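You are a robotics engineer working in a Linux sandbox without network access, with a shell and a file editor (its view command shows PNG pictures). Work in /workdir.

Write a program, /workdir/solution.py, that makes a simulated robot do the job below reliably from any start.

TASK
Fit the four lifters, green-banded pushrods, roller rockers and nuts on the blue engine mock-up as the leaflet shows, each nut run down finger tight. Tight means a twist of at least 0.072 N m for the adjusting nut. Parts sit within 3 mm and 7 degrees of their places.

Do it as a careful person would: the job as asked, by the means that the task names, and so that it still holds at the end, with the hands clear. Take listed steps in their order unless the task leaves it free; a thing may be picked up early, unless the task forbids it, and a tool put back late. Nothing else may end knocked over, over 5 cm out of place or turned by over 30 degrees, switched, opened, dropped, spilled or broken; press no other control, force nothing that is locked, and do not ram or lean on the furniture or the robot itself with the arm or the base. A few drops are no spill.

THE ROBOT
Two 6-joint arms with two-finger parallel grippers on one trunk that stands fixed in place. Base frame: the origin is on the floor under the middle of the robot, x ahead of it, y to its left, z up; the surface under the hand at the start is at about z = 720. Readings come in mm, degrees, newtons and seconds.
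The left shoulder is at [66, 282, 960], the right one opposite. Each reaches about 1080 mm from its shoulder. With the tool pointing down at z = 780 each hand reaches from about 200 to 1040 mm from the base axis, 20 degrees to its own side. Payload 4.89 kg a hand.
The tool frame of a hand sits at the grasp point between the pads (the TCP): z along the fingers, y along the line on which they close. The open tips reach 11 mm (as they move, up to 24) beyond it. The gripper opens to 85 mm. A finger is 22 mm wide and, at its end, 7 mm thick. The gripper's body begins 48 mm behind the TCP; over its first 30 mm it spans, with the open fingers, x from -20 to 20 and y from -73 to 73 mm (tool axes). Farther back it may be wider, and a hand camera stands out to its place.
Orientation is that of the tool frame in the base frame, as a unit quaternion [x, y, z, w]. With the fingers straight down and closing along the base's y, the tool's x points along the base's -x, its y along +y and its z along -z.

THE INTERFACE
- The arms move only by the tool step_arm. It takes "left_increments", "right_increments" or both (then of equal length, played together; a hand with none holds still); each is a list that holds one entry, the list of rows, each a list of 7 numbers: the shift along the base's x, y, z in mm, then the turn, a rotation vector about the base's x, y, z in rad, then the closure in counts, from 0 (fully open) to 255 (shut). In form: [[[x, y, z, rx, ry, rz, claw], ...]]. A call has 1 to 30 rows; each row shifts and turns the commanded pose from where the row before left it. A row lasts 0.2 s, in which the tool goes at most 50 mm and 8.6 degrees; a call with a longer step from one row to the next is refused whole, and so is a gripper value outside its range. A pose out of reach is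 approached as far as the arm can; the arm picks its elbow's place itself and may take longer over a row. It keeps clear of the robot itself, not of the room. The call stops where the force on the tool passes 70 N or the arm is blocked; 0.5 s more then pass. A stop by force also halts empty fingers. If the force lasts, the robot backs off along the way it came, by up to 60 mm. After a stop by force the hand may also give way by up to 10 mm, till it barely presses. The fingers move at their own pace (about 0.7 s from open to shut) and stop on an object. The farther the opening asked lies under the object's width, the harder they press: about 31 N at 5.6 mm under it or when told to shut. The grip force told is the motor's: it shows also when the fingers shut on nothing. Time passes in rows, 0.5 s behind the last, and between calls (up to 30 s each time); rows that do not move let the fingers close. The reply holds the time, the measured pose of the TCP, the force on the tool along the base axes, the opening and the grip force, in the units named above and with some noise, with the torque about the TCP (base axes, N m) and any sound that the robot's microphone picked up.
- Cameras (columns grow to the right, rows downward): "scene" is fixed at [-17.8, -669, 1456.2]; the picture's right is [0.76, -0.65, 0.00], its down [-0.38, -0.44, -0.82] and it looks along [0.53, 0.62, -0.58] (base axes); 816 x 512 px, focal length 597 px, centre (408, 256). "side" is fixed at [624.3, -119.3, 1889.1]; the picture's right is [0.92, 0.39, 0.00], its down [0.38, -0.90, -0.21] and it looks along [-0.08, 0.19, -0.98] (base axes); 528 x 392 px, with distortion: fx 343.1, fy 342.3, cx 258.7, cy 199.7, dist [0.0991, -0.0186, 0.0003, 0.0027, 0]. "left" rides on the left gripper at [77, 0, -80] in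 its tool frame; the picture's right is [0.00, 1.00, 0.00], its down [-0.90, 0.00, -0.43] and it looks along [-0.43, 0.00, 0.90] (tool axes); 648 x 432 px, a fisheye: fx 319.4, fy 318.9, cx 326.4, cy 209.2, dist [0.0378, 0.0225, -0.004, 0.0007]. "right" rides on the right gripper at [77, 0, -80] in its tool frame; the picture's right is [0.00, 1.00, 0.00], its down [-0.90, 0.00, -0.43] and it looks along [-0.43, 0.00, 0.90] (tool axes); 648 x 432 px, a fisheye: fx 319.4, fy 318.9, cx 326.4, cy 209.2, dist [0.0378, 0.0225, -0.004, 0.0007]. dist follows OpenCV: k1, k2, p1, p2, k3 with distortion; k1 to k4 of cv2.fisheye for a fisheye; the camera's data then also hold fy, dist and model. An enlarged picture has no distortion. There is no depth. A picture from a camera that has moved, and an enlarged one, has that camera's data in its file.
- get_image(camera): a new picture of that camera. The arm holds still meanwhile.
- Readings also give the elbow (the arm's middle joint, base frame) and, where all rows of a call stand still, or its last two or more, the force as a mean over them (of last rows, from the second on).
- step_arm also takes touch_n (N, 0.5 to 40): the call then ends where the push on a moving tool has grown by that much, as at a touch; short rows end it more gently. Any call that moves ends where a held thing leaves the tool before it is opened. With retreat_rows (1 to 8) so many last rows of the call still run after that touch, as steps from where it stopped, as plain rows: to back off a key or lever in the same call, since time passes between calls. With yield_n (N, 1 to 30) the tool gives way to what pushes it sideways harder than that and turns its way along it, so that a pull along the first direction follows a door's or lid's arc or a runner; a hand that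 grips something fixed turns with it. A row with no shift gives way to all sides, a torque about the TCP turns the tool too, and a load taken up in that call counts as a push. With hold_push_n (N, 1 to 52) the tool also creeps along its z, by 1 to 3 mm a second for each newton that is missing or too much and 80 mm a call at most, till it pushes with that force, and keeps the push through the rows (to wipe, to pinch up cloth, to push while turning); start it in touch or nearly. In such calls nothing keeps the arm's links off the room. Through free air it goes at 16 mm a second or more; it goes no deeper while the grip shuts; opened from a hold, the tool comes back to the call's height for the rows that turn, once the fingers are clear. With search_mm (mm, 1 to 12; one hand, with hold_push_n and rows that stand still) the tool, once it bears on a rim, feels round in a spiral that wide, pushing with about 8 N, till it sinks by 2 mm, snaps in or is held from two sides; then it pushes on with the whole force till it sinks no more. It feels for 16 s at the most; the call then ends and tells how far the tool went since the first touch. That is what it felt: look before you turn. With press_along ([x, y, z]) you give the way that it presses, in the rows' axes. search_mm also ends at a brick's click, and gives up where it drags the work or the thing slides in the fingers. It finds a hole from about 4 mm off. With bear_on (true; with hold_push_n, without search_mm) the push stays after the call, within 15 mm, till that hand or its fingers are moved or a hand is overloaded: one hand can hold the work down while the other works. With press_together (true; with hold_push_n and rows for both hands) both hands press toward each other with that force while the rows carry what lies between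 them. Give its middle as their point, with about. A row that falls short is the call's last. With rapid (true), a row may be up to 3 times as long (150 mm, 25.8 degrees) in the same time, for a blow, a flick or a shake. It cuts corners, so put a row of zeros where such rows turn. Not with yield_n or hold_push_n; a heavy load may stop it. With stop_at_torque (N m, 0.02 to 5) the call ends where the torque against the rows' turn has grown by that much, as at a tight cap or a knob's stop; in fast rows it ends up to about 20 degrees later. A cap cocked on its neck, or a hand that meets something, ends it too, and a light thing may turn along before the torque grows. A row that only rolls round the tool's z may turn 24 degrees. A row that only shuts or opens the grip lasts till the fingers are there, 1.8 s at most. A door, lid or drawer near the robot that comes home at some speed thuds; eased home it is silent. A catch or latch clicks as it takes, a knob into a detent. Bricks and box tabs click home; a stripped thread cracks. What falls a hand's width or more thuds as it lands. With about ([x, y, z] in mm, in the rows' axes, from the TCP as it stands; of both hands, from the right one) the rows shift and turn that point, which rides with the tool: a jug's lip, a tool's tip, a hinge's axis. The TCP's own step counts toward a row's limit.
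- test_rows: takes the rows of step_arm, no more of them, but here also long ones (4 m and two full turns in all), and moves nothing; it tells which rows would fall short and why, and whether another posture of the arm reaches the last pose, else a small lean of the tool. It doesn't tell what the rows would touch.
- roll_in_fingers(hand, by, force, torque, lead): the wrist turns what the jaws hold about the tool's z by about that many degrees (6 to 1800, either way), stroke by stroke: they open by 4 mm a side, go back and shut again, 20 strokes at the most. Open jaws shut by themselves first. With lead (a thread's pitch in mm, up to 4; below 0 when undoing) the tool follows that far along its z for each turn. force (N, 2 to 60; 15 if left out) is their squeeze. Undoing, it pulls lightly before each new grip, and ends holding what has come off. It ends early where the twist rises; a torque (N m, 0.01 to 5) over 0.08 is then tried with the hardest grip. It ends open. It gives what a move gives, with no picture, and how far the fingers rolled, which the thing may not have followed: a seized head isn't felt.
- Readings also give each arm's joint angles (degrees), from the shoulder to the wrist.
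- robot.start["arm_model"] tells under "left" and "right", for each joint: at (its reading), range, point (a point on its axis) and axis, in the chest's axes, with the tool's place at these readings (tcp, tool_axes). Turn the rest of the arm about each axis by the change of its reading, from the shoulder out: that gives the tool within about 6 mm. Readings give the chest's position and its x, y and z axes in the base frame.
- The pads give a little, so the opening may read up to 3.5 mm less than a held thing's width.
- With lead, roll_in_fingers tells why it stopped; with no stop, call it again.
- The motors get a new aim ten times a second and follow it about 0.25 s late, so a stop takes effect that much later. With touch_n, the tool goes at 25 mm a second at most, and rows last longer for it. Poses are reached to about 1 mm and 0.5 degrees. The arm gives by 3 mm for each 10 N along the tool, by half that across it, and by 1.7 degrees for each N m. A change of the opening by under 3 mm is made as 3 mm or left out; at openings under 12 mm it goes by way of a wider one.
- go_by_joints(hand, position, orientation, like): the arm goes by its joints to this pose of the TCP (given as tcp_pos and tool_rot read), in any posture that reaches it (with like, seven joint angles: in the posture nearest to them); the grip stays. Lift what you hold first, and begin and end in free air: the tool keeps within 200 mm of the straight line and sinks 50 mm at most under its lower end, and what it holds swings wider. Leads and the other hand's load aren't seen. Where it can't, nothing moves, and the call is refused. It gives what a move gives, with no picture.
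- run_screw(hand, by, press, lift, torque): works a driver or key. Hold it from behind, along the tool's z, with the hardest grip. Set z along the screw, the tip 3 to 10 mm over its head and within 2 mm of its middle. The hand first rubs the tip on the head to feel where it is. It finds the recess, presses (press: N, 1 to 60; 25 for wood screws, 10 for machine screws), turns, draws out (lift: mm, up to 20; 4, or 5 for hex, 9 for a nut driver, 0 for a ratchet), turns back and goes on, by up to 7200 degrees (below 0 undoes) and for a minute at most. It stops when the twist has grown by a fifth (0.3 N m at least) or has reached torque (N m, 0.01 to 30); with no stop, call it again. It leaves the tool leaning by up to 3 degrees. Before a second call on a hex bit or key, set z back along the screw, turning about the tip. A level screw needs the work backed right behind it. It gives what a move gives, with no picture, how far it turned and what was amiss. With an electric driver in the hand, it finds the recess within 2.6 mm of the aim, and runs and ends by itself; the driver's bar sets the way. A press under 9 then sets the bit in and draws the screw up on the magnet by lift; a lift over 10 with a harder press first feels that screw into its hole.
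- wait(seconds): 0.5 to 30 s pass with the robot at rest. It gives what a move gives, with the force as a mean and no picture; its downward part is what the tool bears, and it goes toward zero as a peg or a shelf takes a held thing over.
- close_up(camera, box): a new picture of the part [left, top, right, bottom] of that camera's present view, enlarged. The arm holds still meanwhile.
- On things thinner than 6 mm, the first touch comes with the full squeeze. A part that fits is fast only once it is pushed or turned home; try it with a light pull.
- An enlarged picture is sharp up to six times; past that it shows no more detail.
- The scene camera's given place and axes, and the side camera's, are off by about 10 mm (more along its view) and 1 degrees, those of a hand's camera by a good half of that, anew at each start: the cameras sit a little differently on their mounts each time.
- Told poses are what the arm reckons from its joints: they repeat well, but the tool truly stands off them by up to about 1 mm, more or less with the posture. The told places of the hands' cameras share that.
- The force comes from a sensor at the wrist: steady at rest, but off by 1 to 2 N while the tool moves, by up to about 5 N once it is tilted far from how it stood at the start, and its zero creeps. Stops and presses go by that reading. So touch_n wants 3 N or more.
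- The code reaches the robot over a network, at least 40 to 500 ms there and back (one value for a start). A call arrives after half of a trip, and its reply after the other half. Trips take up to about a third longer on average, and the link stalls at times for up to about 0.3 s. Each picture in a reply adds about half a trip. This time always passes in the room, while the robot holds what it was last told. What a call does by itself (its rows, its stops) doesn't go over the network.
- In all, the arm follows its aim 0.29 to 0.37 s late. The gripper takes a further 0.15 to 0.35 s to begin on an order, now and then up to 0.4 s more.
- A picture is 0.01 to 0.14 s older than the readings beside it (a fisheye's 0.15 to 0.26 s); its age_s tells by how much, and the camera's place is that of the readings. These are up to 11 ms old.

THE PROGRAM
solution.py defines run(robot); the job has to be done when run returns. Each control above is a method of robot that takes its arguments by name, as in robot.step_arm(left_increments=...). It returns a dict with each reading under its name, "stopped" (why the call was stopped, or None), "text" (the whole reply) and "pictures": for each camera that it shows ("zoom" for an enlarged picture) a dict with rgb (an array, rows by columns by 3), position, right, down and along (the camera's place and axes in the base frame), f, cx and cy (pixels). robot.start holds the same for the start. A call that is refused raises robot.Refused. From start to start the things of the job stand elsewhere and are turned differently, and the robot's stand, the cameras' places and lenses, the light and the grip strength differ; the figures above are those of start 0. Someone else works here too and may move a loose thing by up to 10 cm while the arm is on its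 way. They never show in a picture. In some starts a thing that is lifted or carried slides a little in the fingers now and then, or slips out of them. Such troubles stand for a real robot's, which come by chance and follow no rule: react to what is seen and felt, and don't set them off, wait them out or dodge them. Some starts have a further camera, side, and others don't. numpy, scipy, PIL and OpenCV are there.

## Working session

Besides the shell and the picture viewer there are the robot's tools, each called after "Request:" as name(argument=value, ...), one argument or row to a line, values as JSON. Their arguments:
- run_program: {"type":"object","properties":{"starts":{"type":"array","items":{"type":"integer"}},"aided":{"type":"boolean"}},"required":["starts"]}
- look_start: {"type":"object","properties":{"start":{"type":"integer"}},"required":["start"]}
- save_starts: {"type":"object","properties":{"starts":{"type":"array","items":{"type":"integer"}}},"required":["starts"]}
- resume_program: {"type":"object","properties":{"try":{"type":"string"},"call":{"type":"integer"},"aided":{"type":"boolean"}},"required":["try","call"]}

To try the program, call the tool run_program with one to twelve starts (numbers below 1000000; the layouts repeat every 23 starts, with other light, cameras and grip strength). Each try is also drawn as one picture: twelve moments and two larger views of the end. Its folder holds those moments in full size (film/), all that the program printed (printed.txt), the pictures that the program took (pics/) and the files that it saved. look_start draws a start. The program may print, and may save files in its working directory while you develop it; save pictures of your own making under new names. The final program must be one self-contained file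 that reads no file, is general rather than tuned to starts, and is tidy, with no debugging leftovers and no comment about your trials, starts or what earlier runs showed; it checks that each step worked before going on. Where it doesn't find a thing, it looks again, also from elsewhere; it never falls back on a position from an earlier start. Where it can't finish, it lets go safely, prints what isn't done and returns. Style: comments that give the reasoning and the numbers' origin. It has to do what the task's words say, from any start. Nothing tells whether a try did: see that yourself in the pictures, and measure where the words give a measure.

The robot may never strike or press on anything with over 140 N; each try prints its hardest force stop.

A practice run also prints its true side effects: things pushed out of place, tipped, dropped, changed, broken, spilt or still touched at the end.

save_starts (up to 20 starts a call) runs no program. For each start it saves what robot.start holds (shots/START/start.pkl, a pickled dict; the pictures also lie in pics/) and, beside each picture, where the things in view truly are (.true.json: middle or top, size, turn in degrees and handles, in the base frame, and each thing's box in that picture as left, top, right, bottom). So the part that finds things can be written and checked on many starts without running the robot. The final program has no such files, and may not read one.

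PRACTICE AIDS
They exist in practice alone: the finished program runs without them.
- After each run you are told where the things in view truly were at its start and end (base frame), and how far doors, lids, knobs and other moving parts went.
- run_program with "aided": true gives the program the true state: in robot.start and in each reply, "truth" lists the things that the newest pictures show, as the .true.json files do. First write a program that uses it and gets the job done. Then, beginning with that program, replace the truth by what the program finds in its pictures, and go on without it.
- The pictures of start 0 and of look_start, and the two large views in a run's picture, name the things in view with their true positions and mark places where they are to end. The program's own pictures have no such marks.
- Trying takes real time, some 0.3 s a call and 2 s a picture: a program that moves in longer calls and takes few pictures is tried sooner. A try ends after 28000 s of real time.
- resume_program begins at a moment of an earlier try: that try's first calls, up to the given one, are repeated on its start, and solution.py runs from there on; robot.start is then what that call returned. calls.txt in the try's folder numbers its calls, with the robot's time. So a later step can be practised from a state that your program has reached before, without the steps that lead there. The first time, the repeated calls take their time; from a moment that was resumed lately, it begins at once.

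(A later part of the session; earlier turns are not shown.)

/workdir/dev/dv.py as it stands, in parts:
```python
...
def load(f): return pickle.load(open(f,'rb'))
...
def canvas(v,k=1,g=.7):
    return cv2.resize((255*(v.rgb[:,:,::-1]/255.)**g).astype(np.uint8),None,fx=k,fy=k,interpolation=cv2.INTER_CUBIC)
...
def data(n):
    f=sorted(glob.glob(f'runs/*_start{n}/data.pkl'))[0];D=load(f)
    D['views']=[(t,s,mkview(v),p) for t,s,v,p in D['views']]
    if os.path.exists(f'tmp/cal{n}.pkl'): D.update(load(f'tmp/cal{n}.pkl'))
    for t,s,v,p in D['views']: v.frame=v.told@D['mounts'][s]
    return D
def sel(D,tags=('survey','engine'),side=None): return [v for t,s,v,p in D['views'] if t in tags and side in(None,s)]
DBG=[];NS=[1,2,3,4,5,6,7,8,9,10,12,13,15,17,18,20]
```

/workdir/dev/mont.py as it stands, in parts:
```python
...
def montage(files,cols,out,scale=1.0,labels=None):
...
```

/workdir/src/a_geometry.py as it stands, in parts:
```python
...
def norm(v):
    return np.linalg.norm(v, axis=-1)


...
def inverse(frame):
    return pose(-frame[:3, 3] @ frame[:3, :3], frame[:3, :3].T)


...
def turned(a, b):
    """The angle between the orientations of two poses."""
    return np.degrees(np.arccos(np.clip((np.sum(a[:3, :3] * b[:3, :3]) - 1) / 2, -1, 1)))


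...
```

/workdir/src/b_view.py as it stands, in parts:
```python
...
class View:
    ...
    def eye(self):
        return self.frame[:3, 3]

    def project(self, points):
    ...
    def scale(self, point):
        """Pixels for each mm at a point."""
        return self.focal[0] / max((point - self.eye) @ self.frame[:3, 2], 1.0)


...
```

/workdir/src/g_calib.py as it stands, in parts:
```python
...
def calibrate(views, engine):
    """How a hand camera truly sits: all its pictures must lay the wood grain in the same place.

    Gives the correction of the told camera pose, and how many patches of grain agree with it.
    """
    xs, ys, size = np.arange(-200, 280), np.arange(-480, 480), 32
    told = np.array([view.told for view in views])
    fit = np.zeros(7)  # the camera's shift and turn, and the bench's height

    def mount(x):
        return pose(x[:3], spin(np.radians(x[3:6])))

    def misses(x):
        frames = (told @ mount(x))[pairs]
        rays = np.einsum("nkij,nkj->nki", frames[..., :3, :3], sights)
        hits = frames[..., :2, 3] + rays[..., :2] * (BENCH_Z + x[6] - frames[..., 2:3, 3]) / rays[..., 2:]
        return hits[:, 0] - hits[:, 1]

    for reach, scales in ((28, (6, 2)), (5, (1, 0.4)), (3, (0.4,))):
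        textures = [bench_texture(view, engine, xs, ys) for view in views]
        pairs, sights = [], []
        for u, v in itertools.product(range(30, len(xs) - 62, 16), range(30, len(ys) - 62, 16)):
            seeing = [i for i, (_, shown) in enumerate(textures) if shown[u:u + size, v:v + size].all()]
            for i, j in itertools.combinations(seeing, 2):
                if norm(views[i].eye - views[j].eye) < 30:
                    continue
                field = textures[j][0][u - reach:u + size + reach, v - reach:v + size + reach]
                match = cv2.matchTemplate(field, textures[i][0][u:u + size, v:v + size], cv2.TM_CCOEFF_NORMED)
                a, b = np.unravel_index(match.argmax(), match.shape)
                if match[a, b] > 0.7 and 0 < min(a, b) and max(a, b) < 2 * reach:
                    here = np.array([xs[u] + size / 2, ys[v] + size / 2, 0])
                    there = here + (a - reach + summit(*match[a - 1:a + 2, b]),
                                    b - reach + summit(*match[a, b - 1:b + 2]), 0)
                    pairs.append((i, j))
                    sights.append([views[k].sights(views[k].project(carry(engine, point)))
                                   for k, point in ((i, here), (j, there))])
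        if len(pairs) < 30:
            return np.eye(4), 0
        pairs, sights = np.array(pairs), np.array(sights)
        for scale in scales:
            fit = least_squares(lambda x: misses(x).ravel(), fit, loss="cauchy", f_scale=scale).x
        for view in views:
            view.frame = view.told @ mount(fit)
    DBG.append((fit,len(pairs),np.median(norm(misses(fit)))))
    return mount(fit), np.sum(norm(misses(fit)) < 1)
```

View /workdir/start0/pics/000_scene.png

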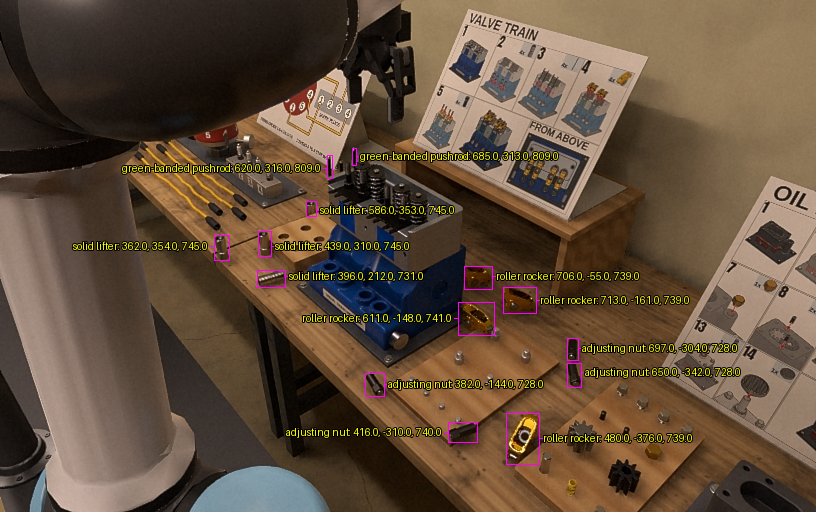

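```bash
cd /workdir && cat dev/mont.py dev/xlib.py && cat > tmp/t1.py <<'E'
exec(open('dev/dv.py').read())
D=data(12)
V=sel(D)
print(len(V),[ (t,s) for t,s,v,p in D['views']][:22])
ims=[cv2.resize(canvas(v),(400,400),interpolation=cv2.INTER_AREA) for v in V]
cv2.imwrite('tmp/a.png',np.vstack([np.hstack(ims[i:i+5]) for i in range(0,20,5)]))
E
python tmp/t1.py
```

```text
import sys,cv2,numpy as np
def montage(files,cols,out,scale=1.0,labels=None):
    ims=[cv2.imread(f) if isinstance(f,str) else f for f in files]
    ims=[cv2.resize(i,None,fx=scale,fy=scale,interpolation=cv2.INTER_AREA if scale<1 else cv2.INTER_CUBIC) for i in ims]
    h=max(i.shape[0] for i in ims);w=max(i.shape[1] for i in ims)
    rows=(len(ims)+cols-1)//cols
    M=np.zeros((rows*h,cols*w,3),np.uint8)
    for k,i in enumerate(ims):
        r,c=divmod(k,cols);M[r*h:r*h+i.shape[0],c*w:c*w+i.shape[1]]=i
        l=labels[k] if labels else (files[k][-22:] if isinstance(files[k],str) else str(k))
        cv2.putText(M,l,(c*w+3,r*h+12),0,0.4,(0,255,255),1)
    cv2.imwrite(out,M)
if __name__=='__main__':
    montage(sys.argv[4:],int(sys.argv[2]),sys.argv[1],float(sys.argv[3]))
import numpy as np, cv2, pickle, time
from scipy.spatial.transform import Rotation as Rot
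def unit(v):
    v=np.asarray(v,float); return v/np.linalg.norm(v)
class X:
    def __init__(s,robot):
        s.r=robot; s.last=robot.start; s.claw={'left':0,'right':0}; s.n=0
    def pose(s,h):
        return np.array(s.last[h+'_tcp_pos'],float), Rot.from_quat(s.last[h+'_tool_rot']).as_matrix()
    def rows(s,h,rows,**k):
        s.last=s.r.step_arm(**{h+'_increments':[[list(map(float,r)) for r in rows]]},**k)
        return s.last
    def move(s,h,p,R=None,step=45,astep=8,**k):
        p0,R0=s.pose(h)
        if R is None: R=R0
        d=np.asarray(p,float)-p0; rv=Rot.from_matrix(R@R0.T).as_rotvec()
        n=max(1,int(np.ceil(np.linalg.norm(d)/step)),int(np.ceil(np.degrees(np.linalg.norm(rv))/astep)))
        rows=[[*(d/n),*(rv/n),s.claw[h]]]*n
        for i in range(0,n,30):
            o=s.rows(h,rows[i:i+30],**k)
            if o['stopped']: break
        return o
    def grip(s,h,c):
        s.claw[h]=c
        return s.rows(h,[[0,0,0,0,0,0,c]])
    def pic(s,cam,name,box=None):
        o=s.r.get_image(camera=cam) if box is None else s.r.close_up(camera=cam,box=[int(b) for b in box])
        p=dict(o['pictures'][cam if box is None else 'zoom'])
        p['read']={k:v for k,v in s.last.items() if k not in('pictures','text')}
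        p['truth']=o.get('truth'); p['box']=box;p['cam']=cam
        pickle.dump(p,open(name+'.pkl','wb'))
        cv2.imwrite(name+'.png',p['rgb'][:,:,::-1])
        return o
CAMP=np.array([77,0,-80.]); CAMR=np.array([[0,1,0],[-.903,0,-.43],[-.43,0,.903]]).T
def look(target,along,dist,right=(0,1,0)):
    a=unit(along); r=np.array(right,float); r=unit(r-a*(r@a)); d=np.cross(a,r)
    Rc=np.array([r,d,a]).T; u,_,vt=np.linalg.svd(Rc@CAMR.T); R=u@vt
    return np.array(target,float)-a*dist-R@CAMP,R
def down(yaw=0):
    return Rot.from_euler('z',yaw,degrees=True).as_matrix()@np.diag([-1.,1,-1])
np.set_printoptions(precision=1,suppress=True,linewidth=150)
def zb(x,h,name,half,c=(326,209)):
    return x.pic(h,name,[c[0]-half,c[1]-half,c[0]+half,c[1]+half])
def rot(ax,deg): return Rot.from_euler(ax,deg,degrees=True).as_matrix()
def tilt(t,az=0): return rot('z',az)@rot('y',-t)@down()
def goto(x,h,p,R,off=0):
    p=np.array(p,float)-R[:,2]*off
    x.move(h,p,R); x.rows(h,[[0,0,0,0,0,0,x.claw[h]]]*1); return x.move(h,p,R)
def tr(x,name,p):
    T=[t for t in x.last['truth'] if name in t['name']]
    t=min(T,key=lambda t:np.linalg.norm(np.array(t['centre'])-p)); return f"{t['centre']} {t['yaw']} {t['tilt']}"
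def st(x,h,tag,name=None):
    o=x.last
    ex={k:str(v)[:70] for k,v in o.items() if not k.startswith(('left_','right_','chest')) and k not in('truth','text','pictures','clock','stopped') and 'allow' not in k and v}
    print(tag,o[h+'_tcp_pos'],'F',o[h+'_ft_force'],'T',o[h+'_ft_torque'],'gap',o[h+'_finger_gap'],o[h+'_gripper_force'],tr(x,name,o[h+'_tcp_pos']) if name else '',ex or '')
def gap(g): return int(round((85-g)*3))
def ik(h,p,R):
    M=np.diag([1,1 if h=='left' else -1,1.]);p=M@p;R=M@R@M
    P=p-242*R[:,2]-[60,420,960];rho=np.hypot(*P[:2]);psi=np.arctan2(P[1],P[0])+np.arcsin(134/rho)
    A=rot('z',-np.degrees(psi))@R@np.diag([-1,1,-1.]);a,dl,q6=Rot.from_matrix(A).as_euler('YXZ')
    r=np.sqrt(rho**2-134**2)-100*np.cos(a);z=P[2]+100*np.sin(a)
    q3=np.arccos((r*r+z*z-425**2-392**2)/(2*425*392));q2=np.arctan2(r,z)-np.arctan2(392*np.sin(q3),425+392*np.cos(q3))
    return np.degrees([-psi,q2,q3,q2+q3-a,np.pi/2+dl,q6])
20 [('survey', 'left'), ('survey', 'left'), ('survey', 'left'), ('survey', 'left'), ('survey', 'left'), ('survey', 'left'), ('survey', 'left'), ('engine', 'left'), ('survey', 'left'), ('engine', 'left'), ('survey', 'right'), ('survey', 'right'), ('survey', 'right'), ('survey', 'right'), ('survey', 'right'), ('survey', 'right'), ('survey', 'right'), ('engine', 'right'), ('survey', 'right'), ('engine', 'right'), ('part0', 'right'), ('part0', 'right')]
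```

View /workdir/tmp/a.png

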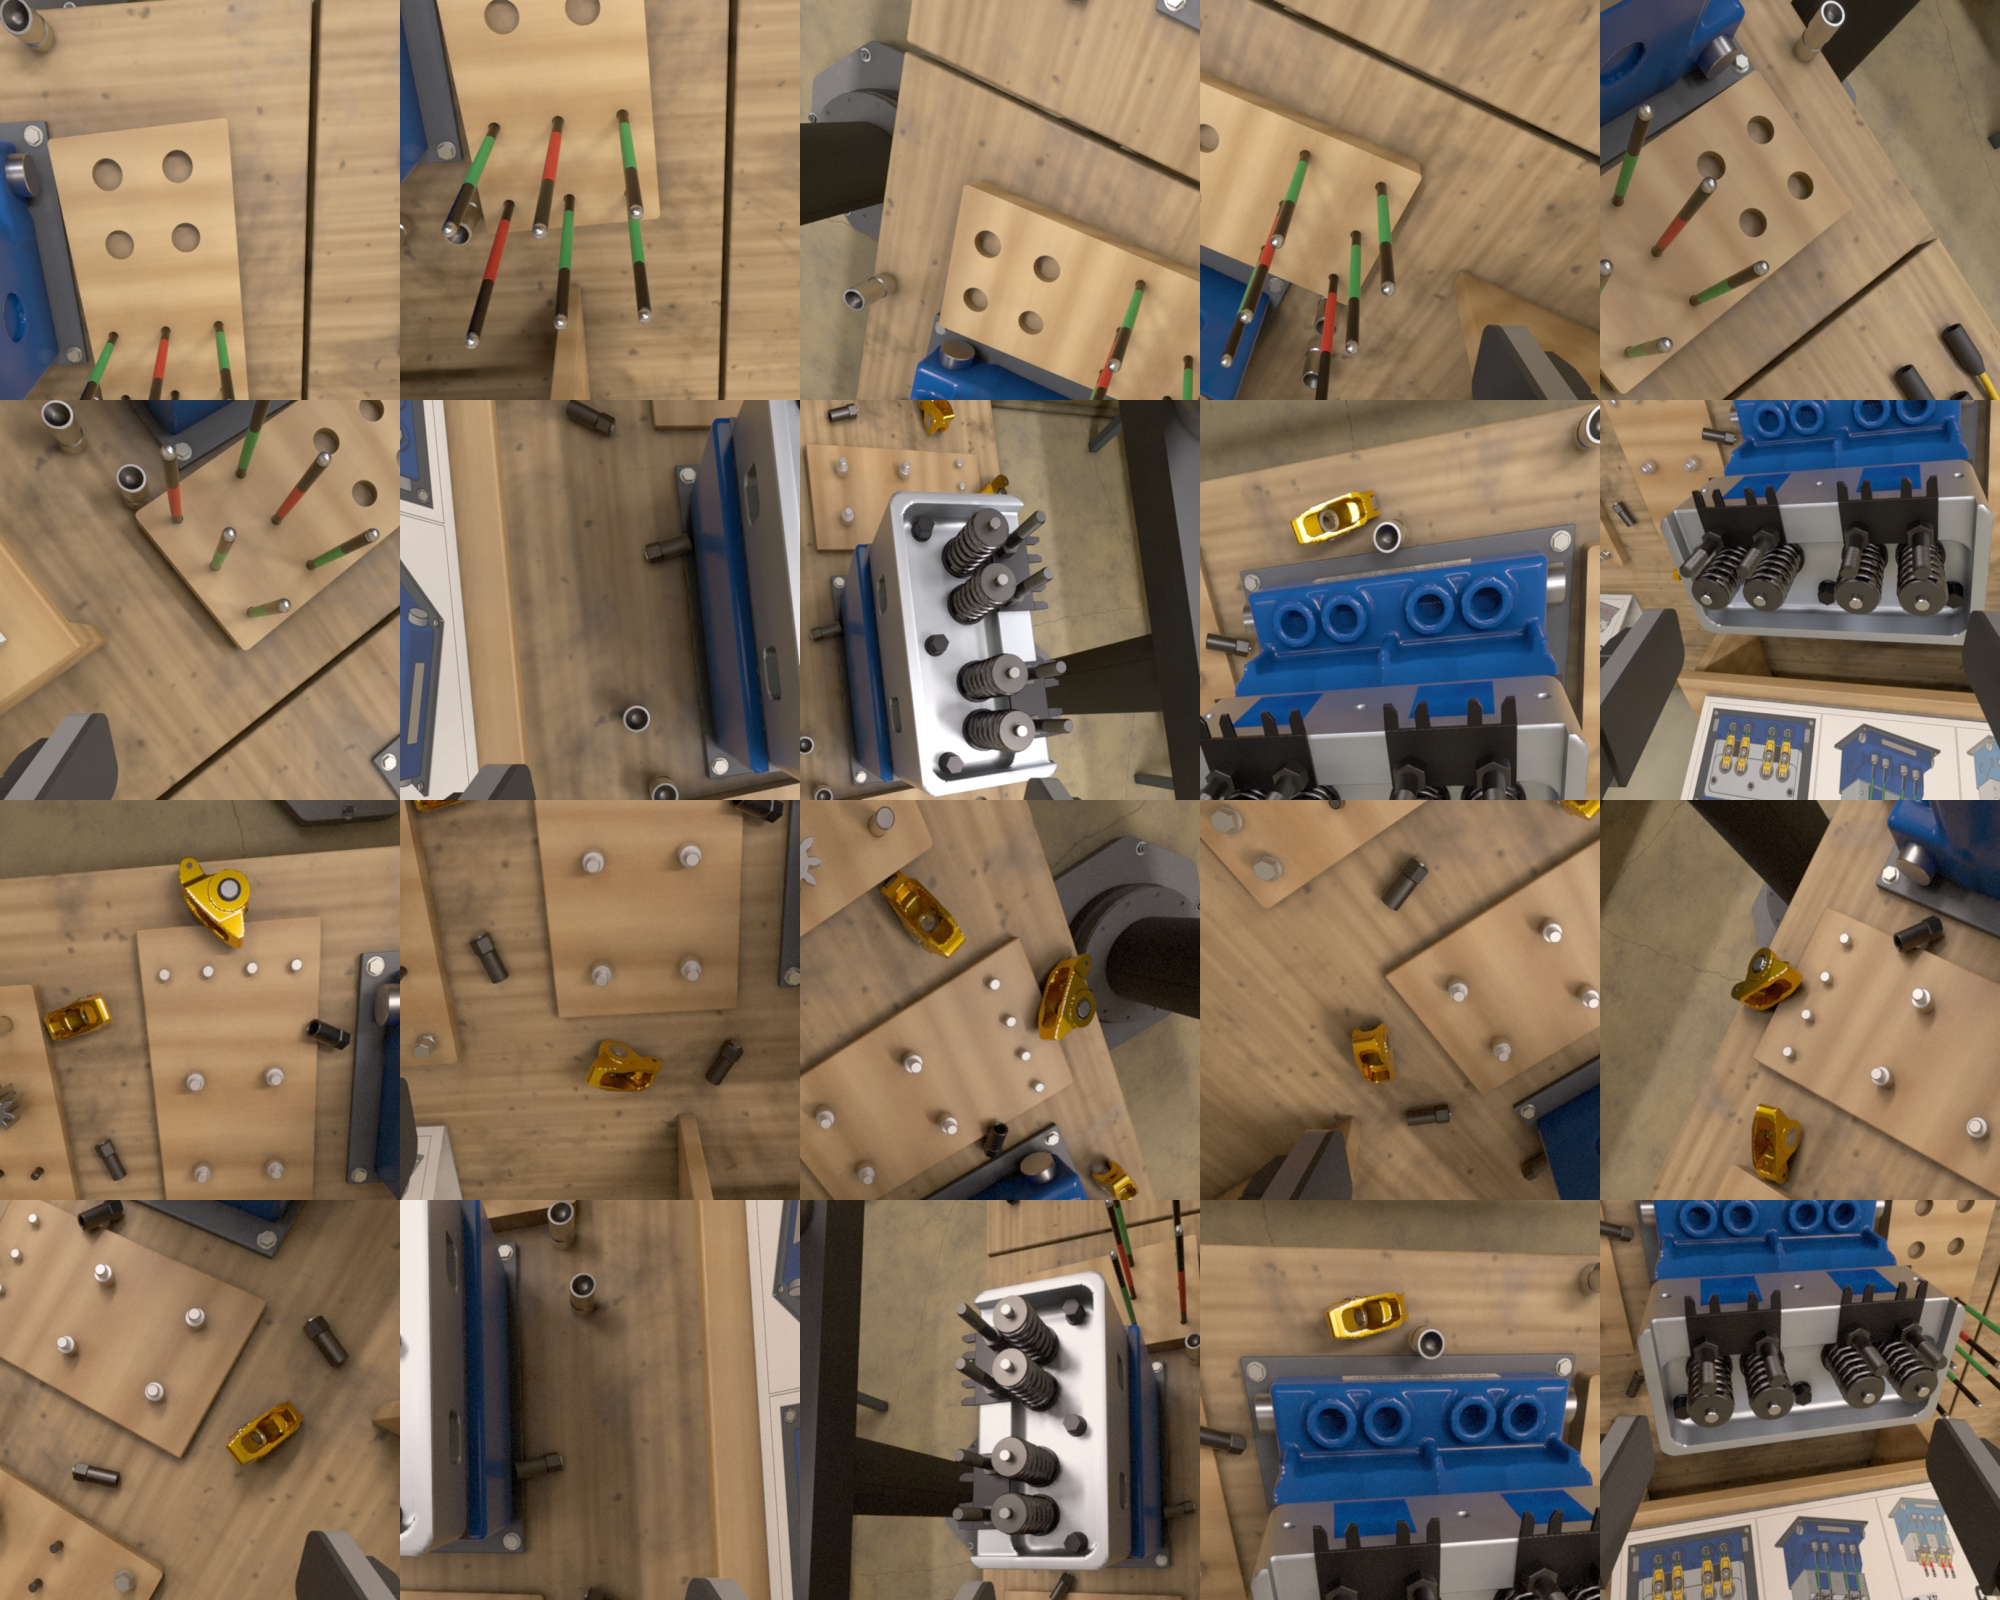

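```bash
cd /workdir && python - <<'E'
import re
s=open('src/g_calib.py').read()
s=s.replace("""        for scale in scales:
            fit = least_squares(lambda x: misses(x).ravel(), fit, loss="cauchy", f_scale=scale).x
""","""        for scale in scales:
            fit = least_squares(lambda x: misses(x).ravel(), fit, loss="cauchy", f_scale=scale).x
            DBG.append((reach,scale,fit,len(pairs),np.percentile(norm(misses(fit)),[25,50,75])))
""")
open('tmp/g_dbg.py','w').write(s)
E
cat > tmp/t2.py <<'E'
exec(open('dev/dv.py').read())
exec(open('tmp/g_dbg.py').read())
for n in (12,20,1):
    f=sorted(glob.glob(f'runs/*_start{n}/data.pkl'))[0];M=load(f)['mounts']['left']
    print(n,'sift',M[:3,3],np.degrees(Rotation.from_matrix(M[:3,:3]).as_rotvec()))
    D=data(n);V=sel(D,side='left')
    for v in V: v.frame=v.told
    DBG.clear();calibrate(V,D['E'])
    for d in DBG: print(d)
E
python tmp/t2.py; python - <<'E'
exec(open('/workdir/dev/dv.py').read())
for n in NS:
    m=load(f'/workdir/tmp/cal{n}.pkl')['mounts']
    print(n,*[np.r_[M[:3,3],np.degrees(Rotation.from_matrix(M[:3,:3]).as_rotvec())] for M in m.values()])
E
```

```text
12 sift [-0.28  1.03  6.86] [ 0.12 -0.04 -0.32]
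(28, 6, array([  2.7 , -59.58, 340.97,  -4.43,  -4.13,  15.67, -18.82]), 1081, array([2.55, 3.92, 4.57]))
(28, 2, array([  2.42, -54.6 , 309.41,  -4.  ,  -3.16,  13.16, -11.54]), 1081, array([2.4 , 3.92, 5.64]))
20 sift [-2.29 -2.13 -2.34] [-0.5  -0.02  0.12]
(28, 6, array([ -1.82, -62.49, 376.44,  -4.09,  -1.59,   7.65, -18.22]), 982, array([2.44, 3.32, 3.9 ]))
(28, 2, array([ -1.84, -59.38, 353.24,  -3.73,  -1.36,   6.93, -14.29]), 982, array([1.91, 3.08, 4.76]))
1 sift [ 1.03  2.9  -7.18] [-0.17 -0.66  0.01]
(28, 6, array([ 2.78, -5.93,  9.49, -1.12, -0.81,  0.7 ,  7.75]), 959, array([ 2.91,  4.76, 13.3 ]))
(28, 2, array([ 0.72, -0.74, 13.81, -0.28, -0.55, -0.21,  0.96]), 959, array([ 0.49,  1.  , 14.97]))
(5, 1, array([ 0.28, -0.01, 15.27, -0.12, -0.49, -0.39, -0.22]), 527, array([0.15, 0.26, 0.42]))
(5, 0.4, array([ 0.28, -0.03, 15.41, -0.12, -0.49, -0.39, -0.27]), 527, array([0.15, 0.26, 0.42]))
(3, 0.4, array([ 0.31, -0.14, 15.42, -0.13, -0.5 , -0.39, -0.34]), 518, array([0.14, 0.26, 0.44]))
(array([ 0.31, -0.14, 15.42, -0.13, -0.5 , -0.39, -0.34]), 518, np.float64(0.25547121872871725))
1 [ 0.31 -0.14 15.42 -0.13 -0.5  -0.39] [ 1.49  5.82 -4.63  0.73  0.81 -0.25]
2 [-0.39  2.81 -2.45  0.3   0.65 -0.05] [ 0.69 -1.82  1.33 -0.29 -0.34 -0.52]
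3 [-2.86  5.84 -1.27 -0.42  0.    0.32] [ 0.07 -2.62 -3.62  0.39 -0.3   0.09]
4 [-1.45  3.31 -9.09  0.    0.31  0.06] [-0.75  0.65 -7.2   0.16  0.02  0.27]
5 [-3.32  1.89 -0.23  0.02 -0.14  0.12] [-6.67  3.77 -2.44  0.43 -0.17  0.6 ]
6 [-0.5   4.9   9.96 -0.02  0.35 -0.22] [-2.34  6.29 10.63  0.6   0.21  0.2 ]
7 [  4.1    3.36 -10.43   0.31  -0.09  -0.14] [-0.89  0.46 -1.09 -0.05  0.34  0.68]
8 [-2.38  5.57 13.82  0.12  0.33 -0.49] [ 0.49 -0.25 -7.68 -0.25 -0.08 -0.34]
9 [-0.78  7.56  1.18  0.81 -0.25  0.43] [-4.46 -1.29 -2.04 -0.   -0.34 -0.13]
10 [-6.35 -0.52 -3.45 -0.27 -0.11  1.02] [-3.62 10.33  3.13  0.24  0.05 -0.14]
12 [0. 0. 0. 0. 0. 0.] [-3.44 -0.51  5.1   0.07 -0.6  -0.53]
13 [-0.28  1.03 10.56  0.12  0.67  0.04] [ 4.27  3.59 -4.58 -0.4   0.13 -0.37]
15 [-2.05 -0.61 -7.4   0.15  0.57  0.13] [-2.59  5.98  4.02  0.2  -0.09  0.48]
17 [-5.96  3.19 -3.54 -0.11 -0.1  -0.01] [ 3.63  0.96 -0.53 -0.08  0.39 -0.27]
18 [-4.71  3.53 -9.54 -0.36 -0.05 -0.44] [  6.54   2.37 -12.63  -0.2    0.21  -0.17]
20 [0. 0. 0. 0. 0. 0.] [ 3.   -1.48  3.01 -0.15  0.35 -0.73]
```

```bash
cd /workdir && python - <<'E'
s=open('src/g_calib.py').read()
s=s.replace("""            fit = least_squares(lambda x: misses(x).ravel(), fit, loss="cauchy", f_scale=scale).x
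""","""            fit = least_squares(lambda x: misses(x).ravel(), fit, bounds=(-most, most),
                                loss="cauchy", f_scale=scale).x
""").replace("""bench's height

""","""bench's height
    most = np.array([20, 20, 35, 2.5, 2.5, 2.5, 4])  # about four times the usual errors

""").replace("((28, (6, 2)), (5,","((28, (5, 2, 1)), (5,").replace("    DBG.append((fit,len(pairs),np.median(norm(misses(fit)))))\n","")
open('src/g_calib.py','w').write(s)
E
cat > tmp/t2.py <<'E'
exec(open('dev/dv.py').read())
for n in NS:
    D=data(n);out={}
    for s in('left','right'):
        V=sel(D,side=s)
        for v in V: v.frame=v.told
        M,k=calibrate(V,D['E']);out[s]=M;d=inverse(D['mounts'][s])@M
        print(n,s,k,d[:3,3],turned(d,np.eye(4)).round(2),end=' | ')
    print()
    pickle.dump({'mounts':out},open(f'tmp/cal{n}.pkl','wb'))
E
python tmp/t2.py
```

```text
1 left 501 [ 0.01  0.05 -0.02] 0.01 | 1 right 581 [-0.03 -0.02  0.01] 0.0 | 
2 left 516 [ 0.01 -0.01  0.  ] 0.0 | 2 right 522 [-0.01 -0.    0.01] 0.0 | 
3 left 461 [ 0.02 -0.    0.  ] 0.0 | 3 right 528 [ 0.01 -0.   -0.01] 0.0 | 
4 left 516 [ 0.02  0.05 -0.03] 0.01 | 4 right 379 [ 0.   -0.03 -0.01] 0.01 | 
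5 left 444 [-0.    0.03 -0.01] 0.0 | 5 right 125 [ 0.75 -1.13 -6.46] 0.16 | 
6 left 632 [ 0.01  0.   -0.01] 0.0 | 6 right 367 [ 0.04 -0.01  0.09] 0.01 | 
7 left 630 [ 0.01 -0.   -0.  ] 0.0 | 7 right 524 [-0.01 -0.   -0.01] 0.0 | 
8 left 481 [0.01 0.01 0.01] 0.0 | 8 right 526 [-0.01  0.03  0.02] 0.0 | 
9 left 589 [ 0.01 -0.   -0.  ] 0.0 | 9 right 486 [ 0.    0.02 -0.02] 0.0 | 
10 left 518 [0.   0.   0.01] 0.0 | 10 right 447 [ 0.01  0.   -0.01] 0.0 | 
12 left 630 [-0.46  1.87  7.56] 0.44 | 12 right 369 [ 0.   -0.03  0.05] 0.0 | 
13 left 487 [ 0.   -0.   -0.01] 0.0 | 13 right 555 [ 0.03  0.01 -0.  ] 0.0 | 
15 left 475 [-0.   -0.01 -0.01] 0.0 | 15 right 430 [ 0.03 -0.01 -0.05] 0.01 | 
17 left 579 [-0.01 -0.   -0.  ] 0.0 | 17 right 357 [0.   0.03 0.  ] 0.0 | 
18 left 650 [-0.   -0.01  0.  ] 0.0 | 18 right 345 [-0.02  0.09  0.07] 0.01 | 
20 left 532 [-2.95 -0.93 -1.06] 0.36 | 20 right 489 [ 0.02  0.   -0.01] 0.0 | 
```

```bash
cd /workdir && python - <<'E'
s=open('src/g_calib.py').read()
s=s.replace("""                if match[a, b] > 0.7 and 0 < min(a, b) and max(a, b) < 2 * reach:
""","""                # Streaks of grain match all along their length: only a lone peak counts.
                rivals = np.argwhere(match > match[a, b] - 0.05) - (a, b)
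                if match[a, b] > 0.6 and norm(rivals).max() < 4 and 0 < min(a, b) and max(a, b) < 2 * reach:
""")
open('src/g_calib.py','w').write(s)
E
time python tmp/t2.py
```

```text
1 left 545 [-0.02  0.05  0.14] 0.02 | 1 right 565 [ 0.16  0.14 -0.06] 0.03 | 
2 left 554 [0.01 0.09 0.05] 0.01 | 2 right 538 [ 0.05  0.02 -0.04] 0.01 | 
3 left 485 [-0.07  0.06 -0.08] 0.01 | 3 right 190 [-0.96 -2.38  0.18] 0.94 | 
4 left 548 [-0.21 -0.03  0.09] 0.03 | 4 right 445 [-0.09 -0.06  0.05] 0.02 | 
5 left 505 [ 0.08 -0.07  0.06] 0.01 | 5 right 179 [ 0.14 -0.64  3.52] 0.04 | 
6 left 653 [-0.03  0.03 -0.05] 0.01 | 6 right 375 [ 0.11  0.08 -0.05] 0.02 | 
7 left 651 [-0.05  0.04 -0.08] 0.01 | 7 right 531 [ 0.08 -0.06  0.08] 0.01 | 
8 left 506 [ 0.05  0.03 -0.14] 0.01 | 8 right 489 [-0.05 -4.53 27.75] 0.15 | 
9 left 614 [ 0.07  0.02 -0.04] 0.01 | 9 right 552 [-0.07 -0.06 -0.04] 0.01 | 
10 left 512 [-0.   -0.02  0.04] 0.0 | 10 right 465 [ 0.03  0.01 -0.12] 0.01 | 
12 left 638 [ 0.02 -0.01  0.05] 0.01 | 12 right 403 [-0.06 -0.04 -0.15] 0.01 | 
13 left 492 [0.01 0.02 0.03] 0.01 | 13 right 559 [-0.13 -0.09  0.13] 0.02 | 
15 left 516 [0.01 0.01 0.03] 0.0 | 15 right 449 [-0.08  0.02 -0.12] 0.03 | 
17 left 603 [ 0.01 -0.02  0.02] 0.0 | 17 right 390 [-0.14  0.08  0.15] 0.03 | 
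18 left 670 [-0.08  0.16 -0.12] 0.02 | 18 right 389 [ 0.01 -0.07 -0.03] 0.0 | 
20 left 553 [-0.   -0.02  0.13] 0.01 | 20 right 505 [ 0.09 -0.05 -0.  ] 0.01 | 
real	1m38.091s
user	2m24.973s
sys	0m4.153s
```

```bash
cd /workdir && cat > tmp/t1.py <<'E'
exec(open('dev/dv.py').read())
kind=sys.argv[1];ims=[];lab=[]
for n in map(int,sys.argv[2:]):
    D=data(n)
    for i,t in enumerate(D['parts']):
        if kind in t['name']:
            for v in sel(D,(f'part{i}',)):
                c=v.project(np.array(t['centre']));h=v.scale(np.array(t['centre']))*(48 if kind=='rocker' else 38)
                A=np.array([[100/h,0,100-c[0]*100/h],[0,100/h,100-c[1]*100/h]])
                ims.append(cv2.warpAffine(canvas(v),A,(200,200),flags=cv2.INTER_AREA));lab.append(f"{n}.{i} t{t['tilt']}")
montage(ims,9,'tmp/a.png',1,lab)
E
python tmp/t1.py lifter 1 2 3 4 5 6; cp tmp/a.png tmp/b.png; python tmp/t1.py nut 1 2 3 4 5 6
```

```text
(no output)
```

View /workdir/tmp/b.png

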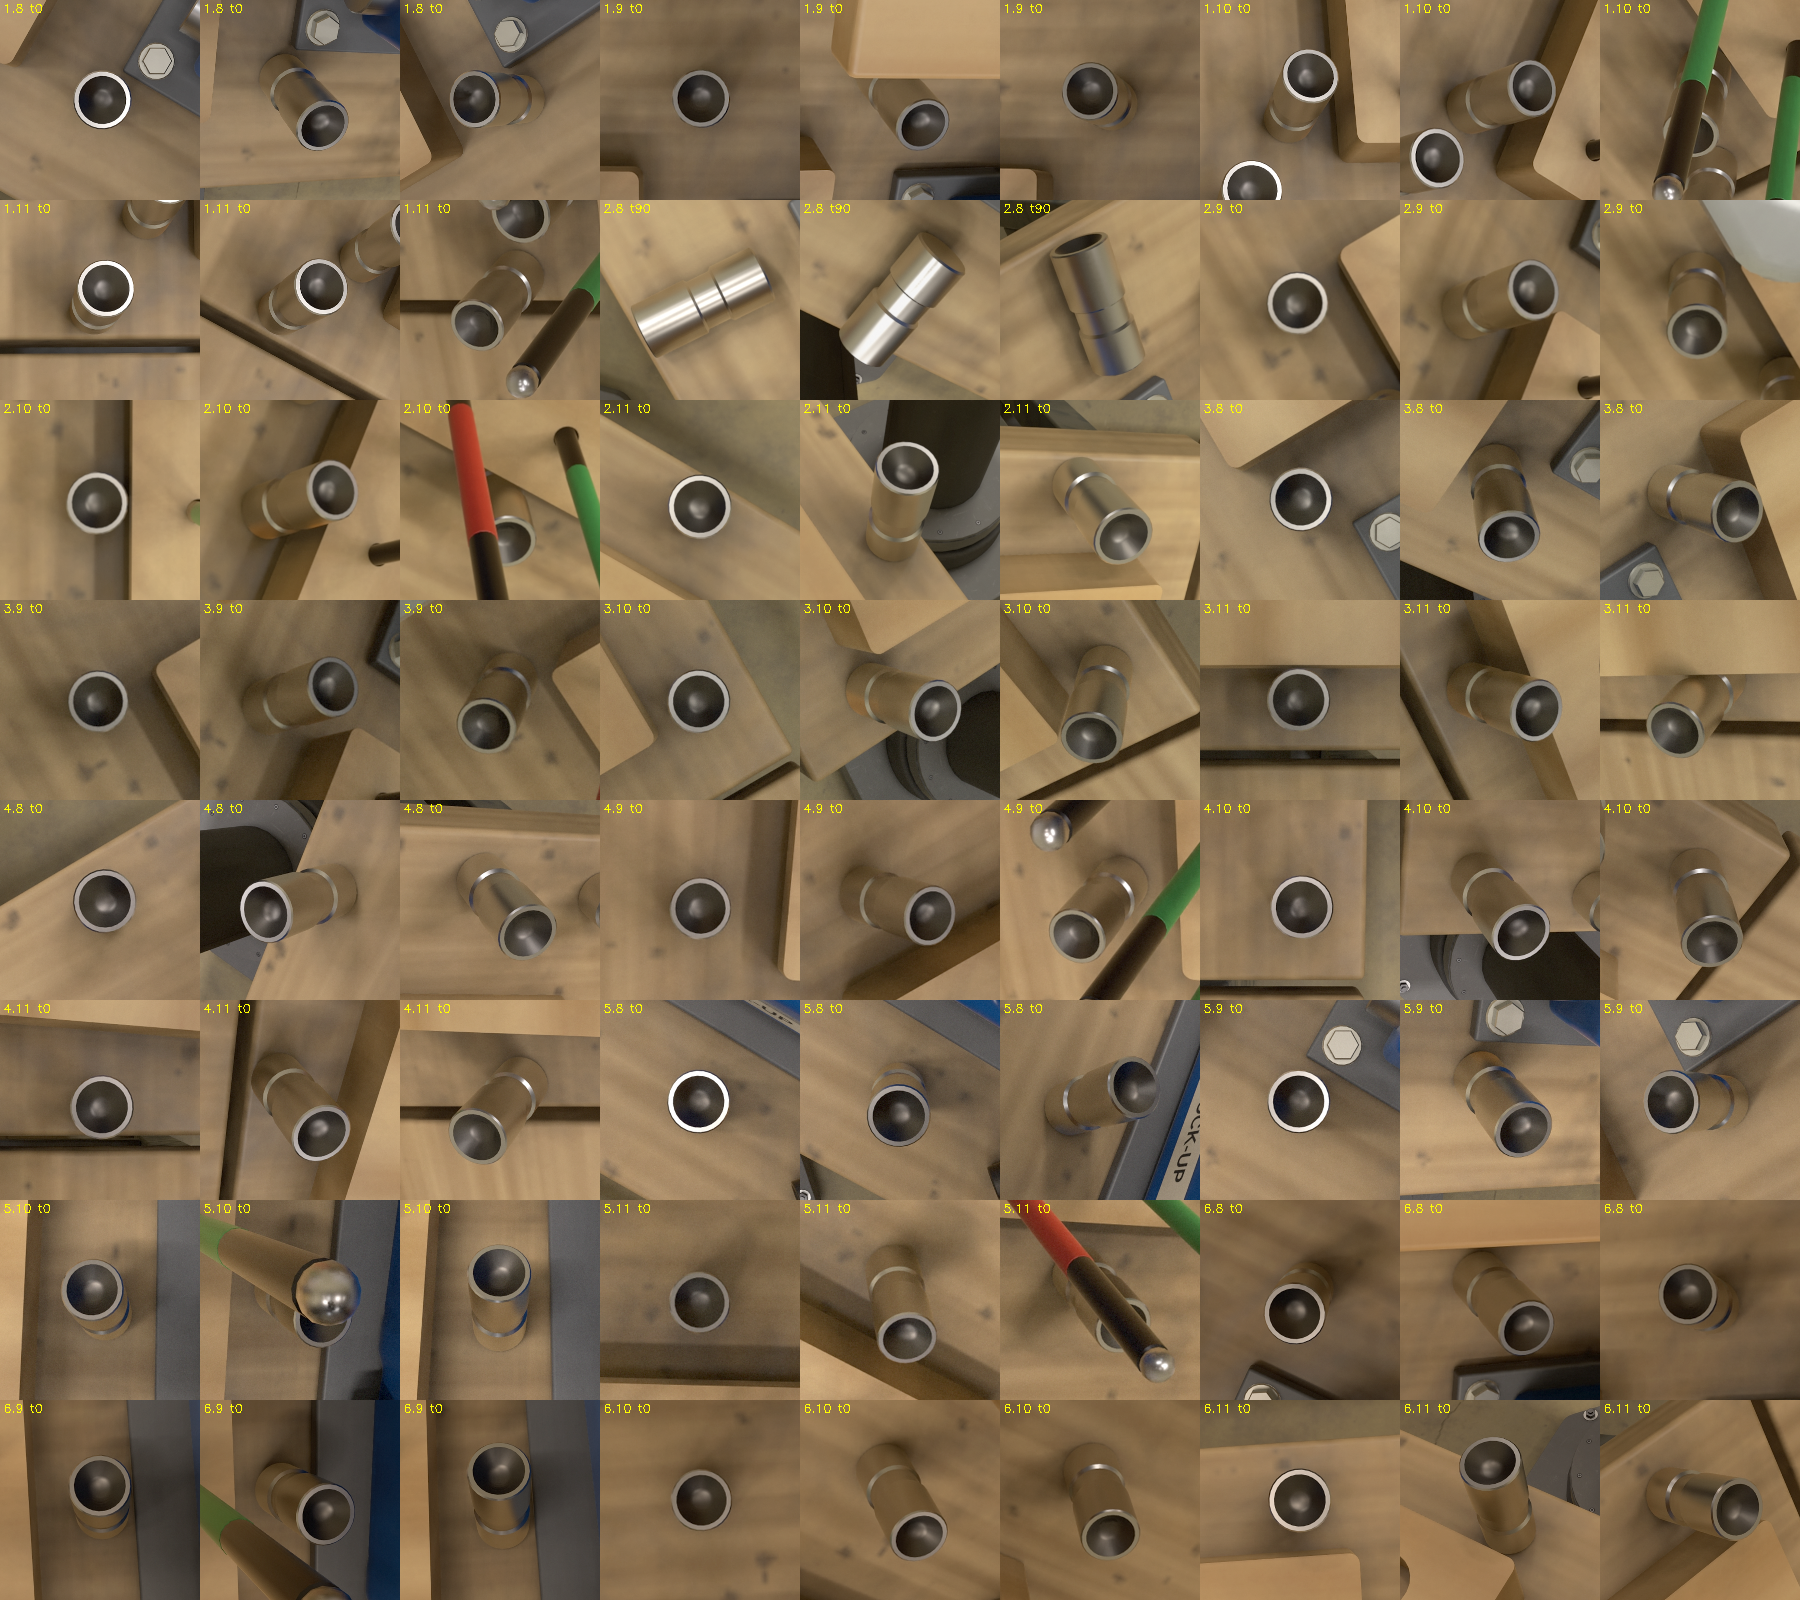

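View /workdir/tmp/a.png

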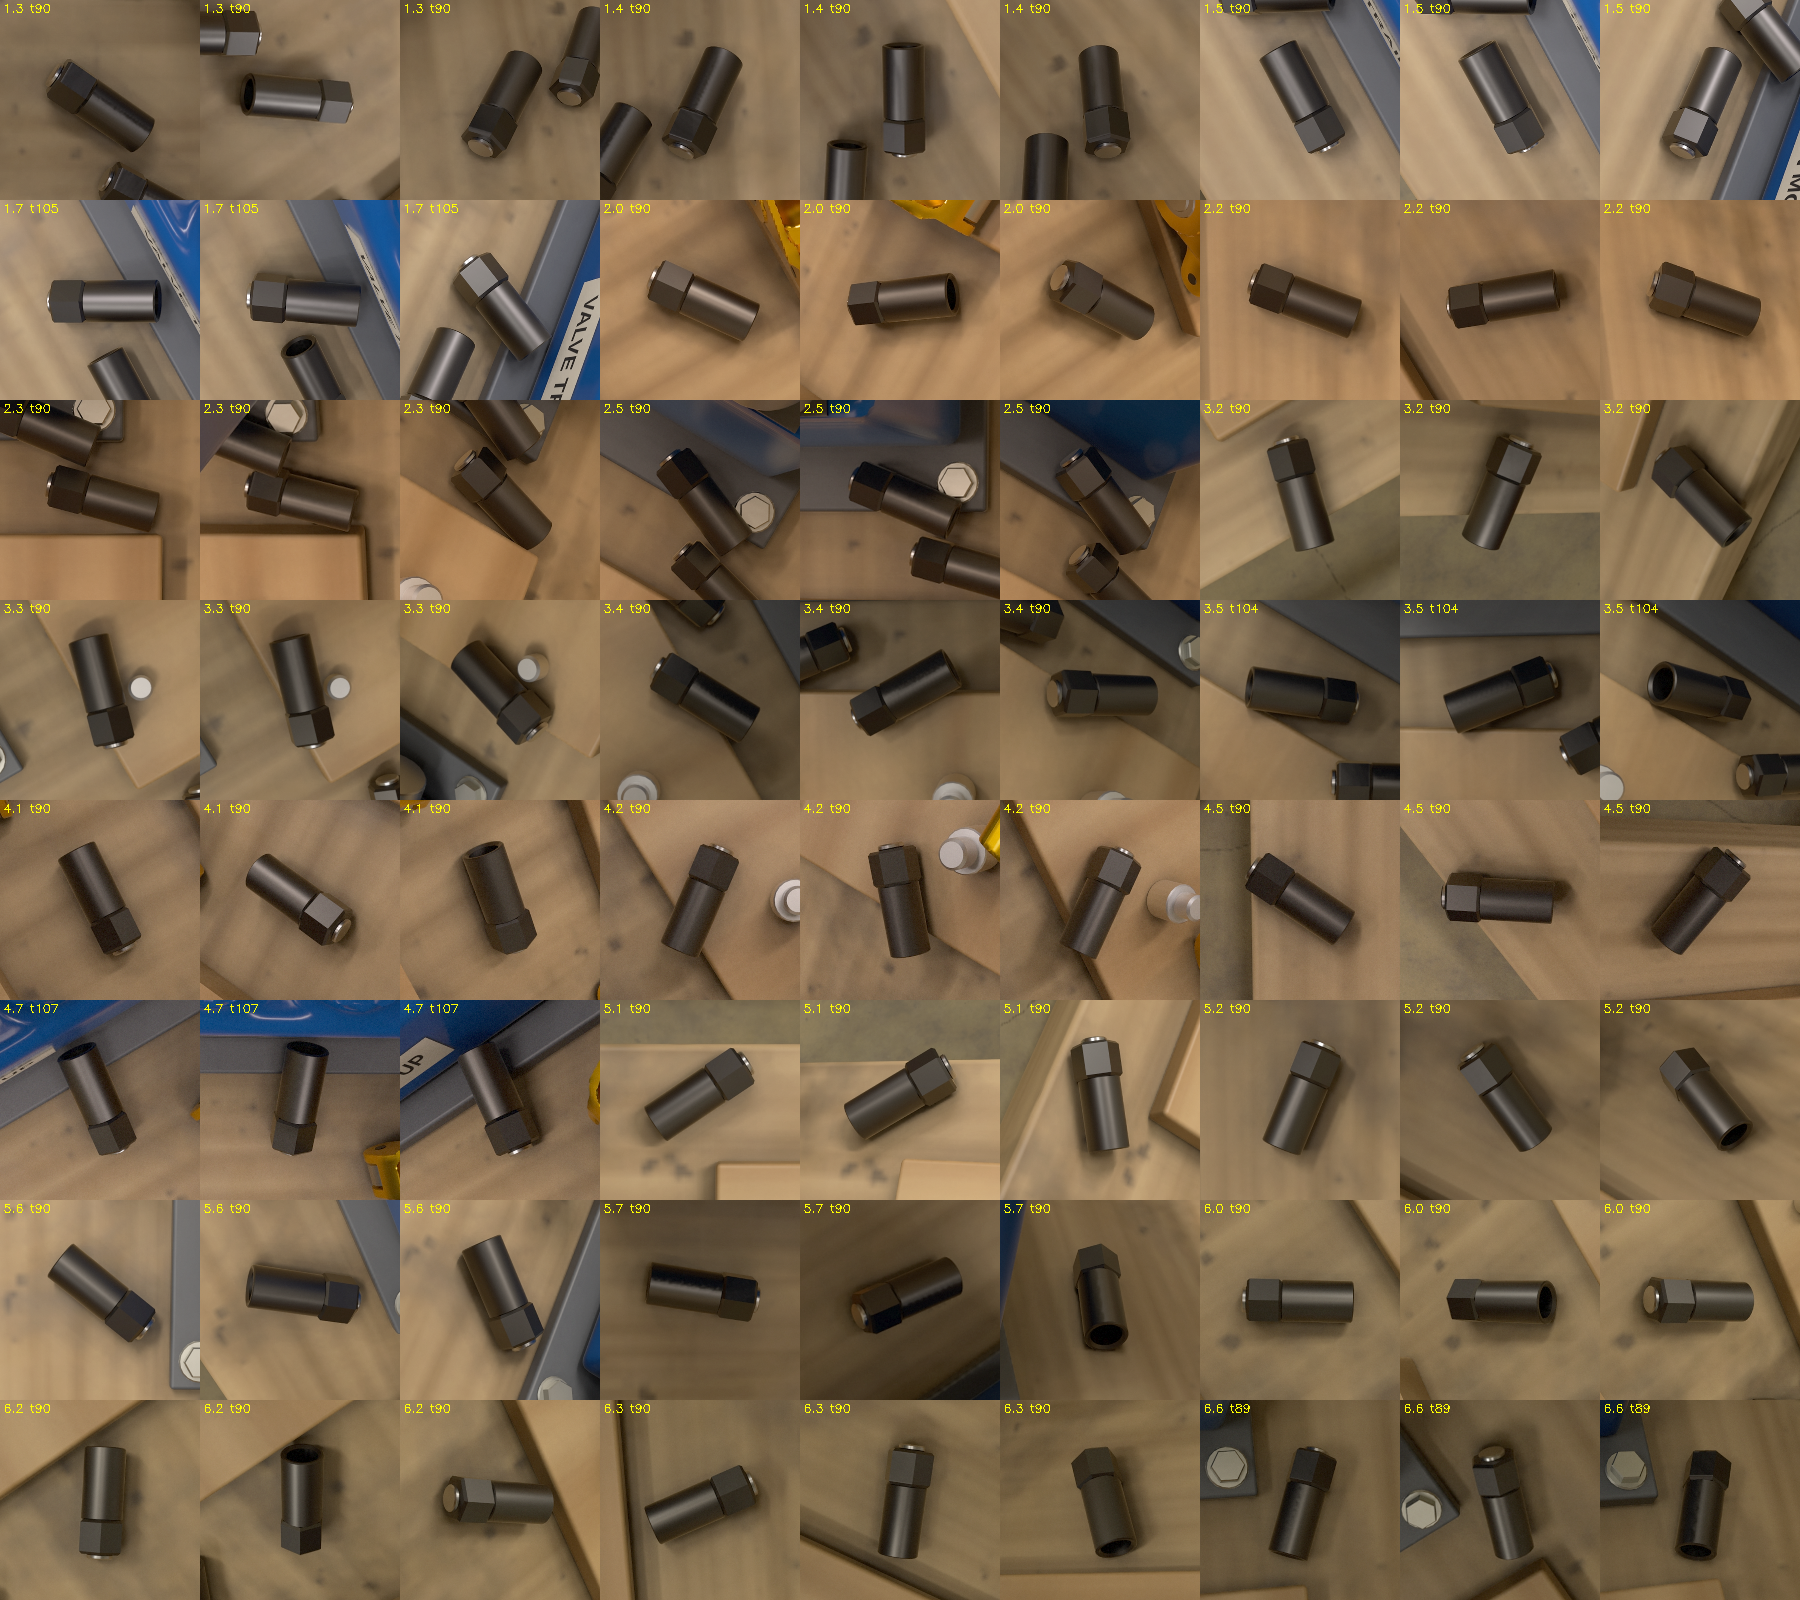

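```bash
cd /workdir && python tmp/t1.py rocker 1 2 3 4 5 12
```

```text
(no output)
```

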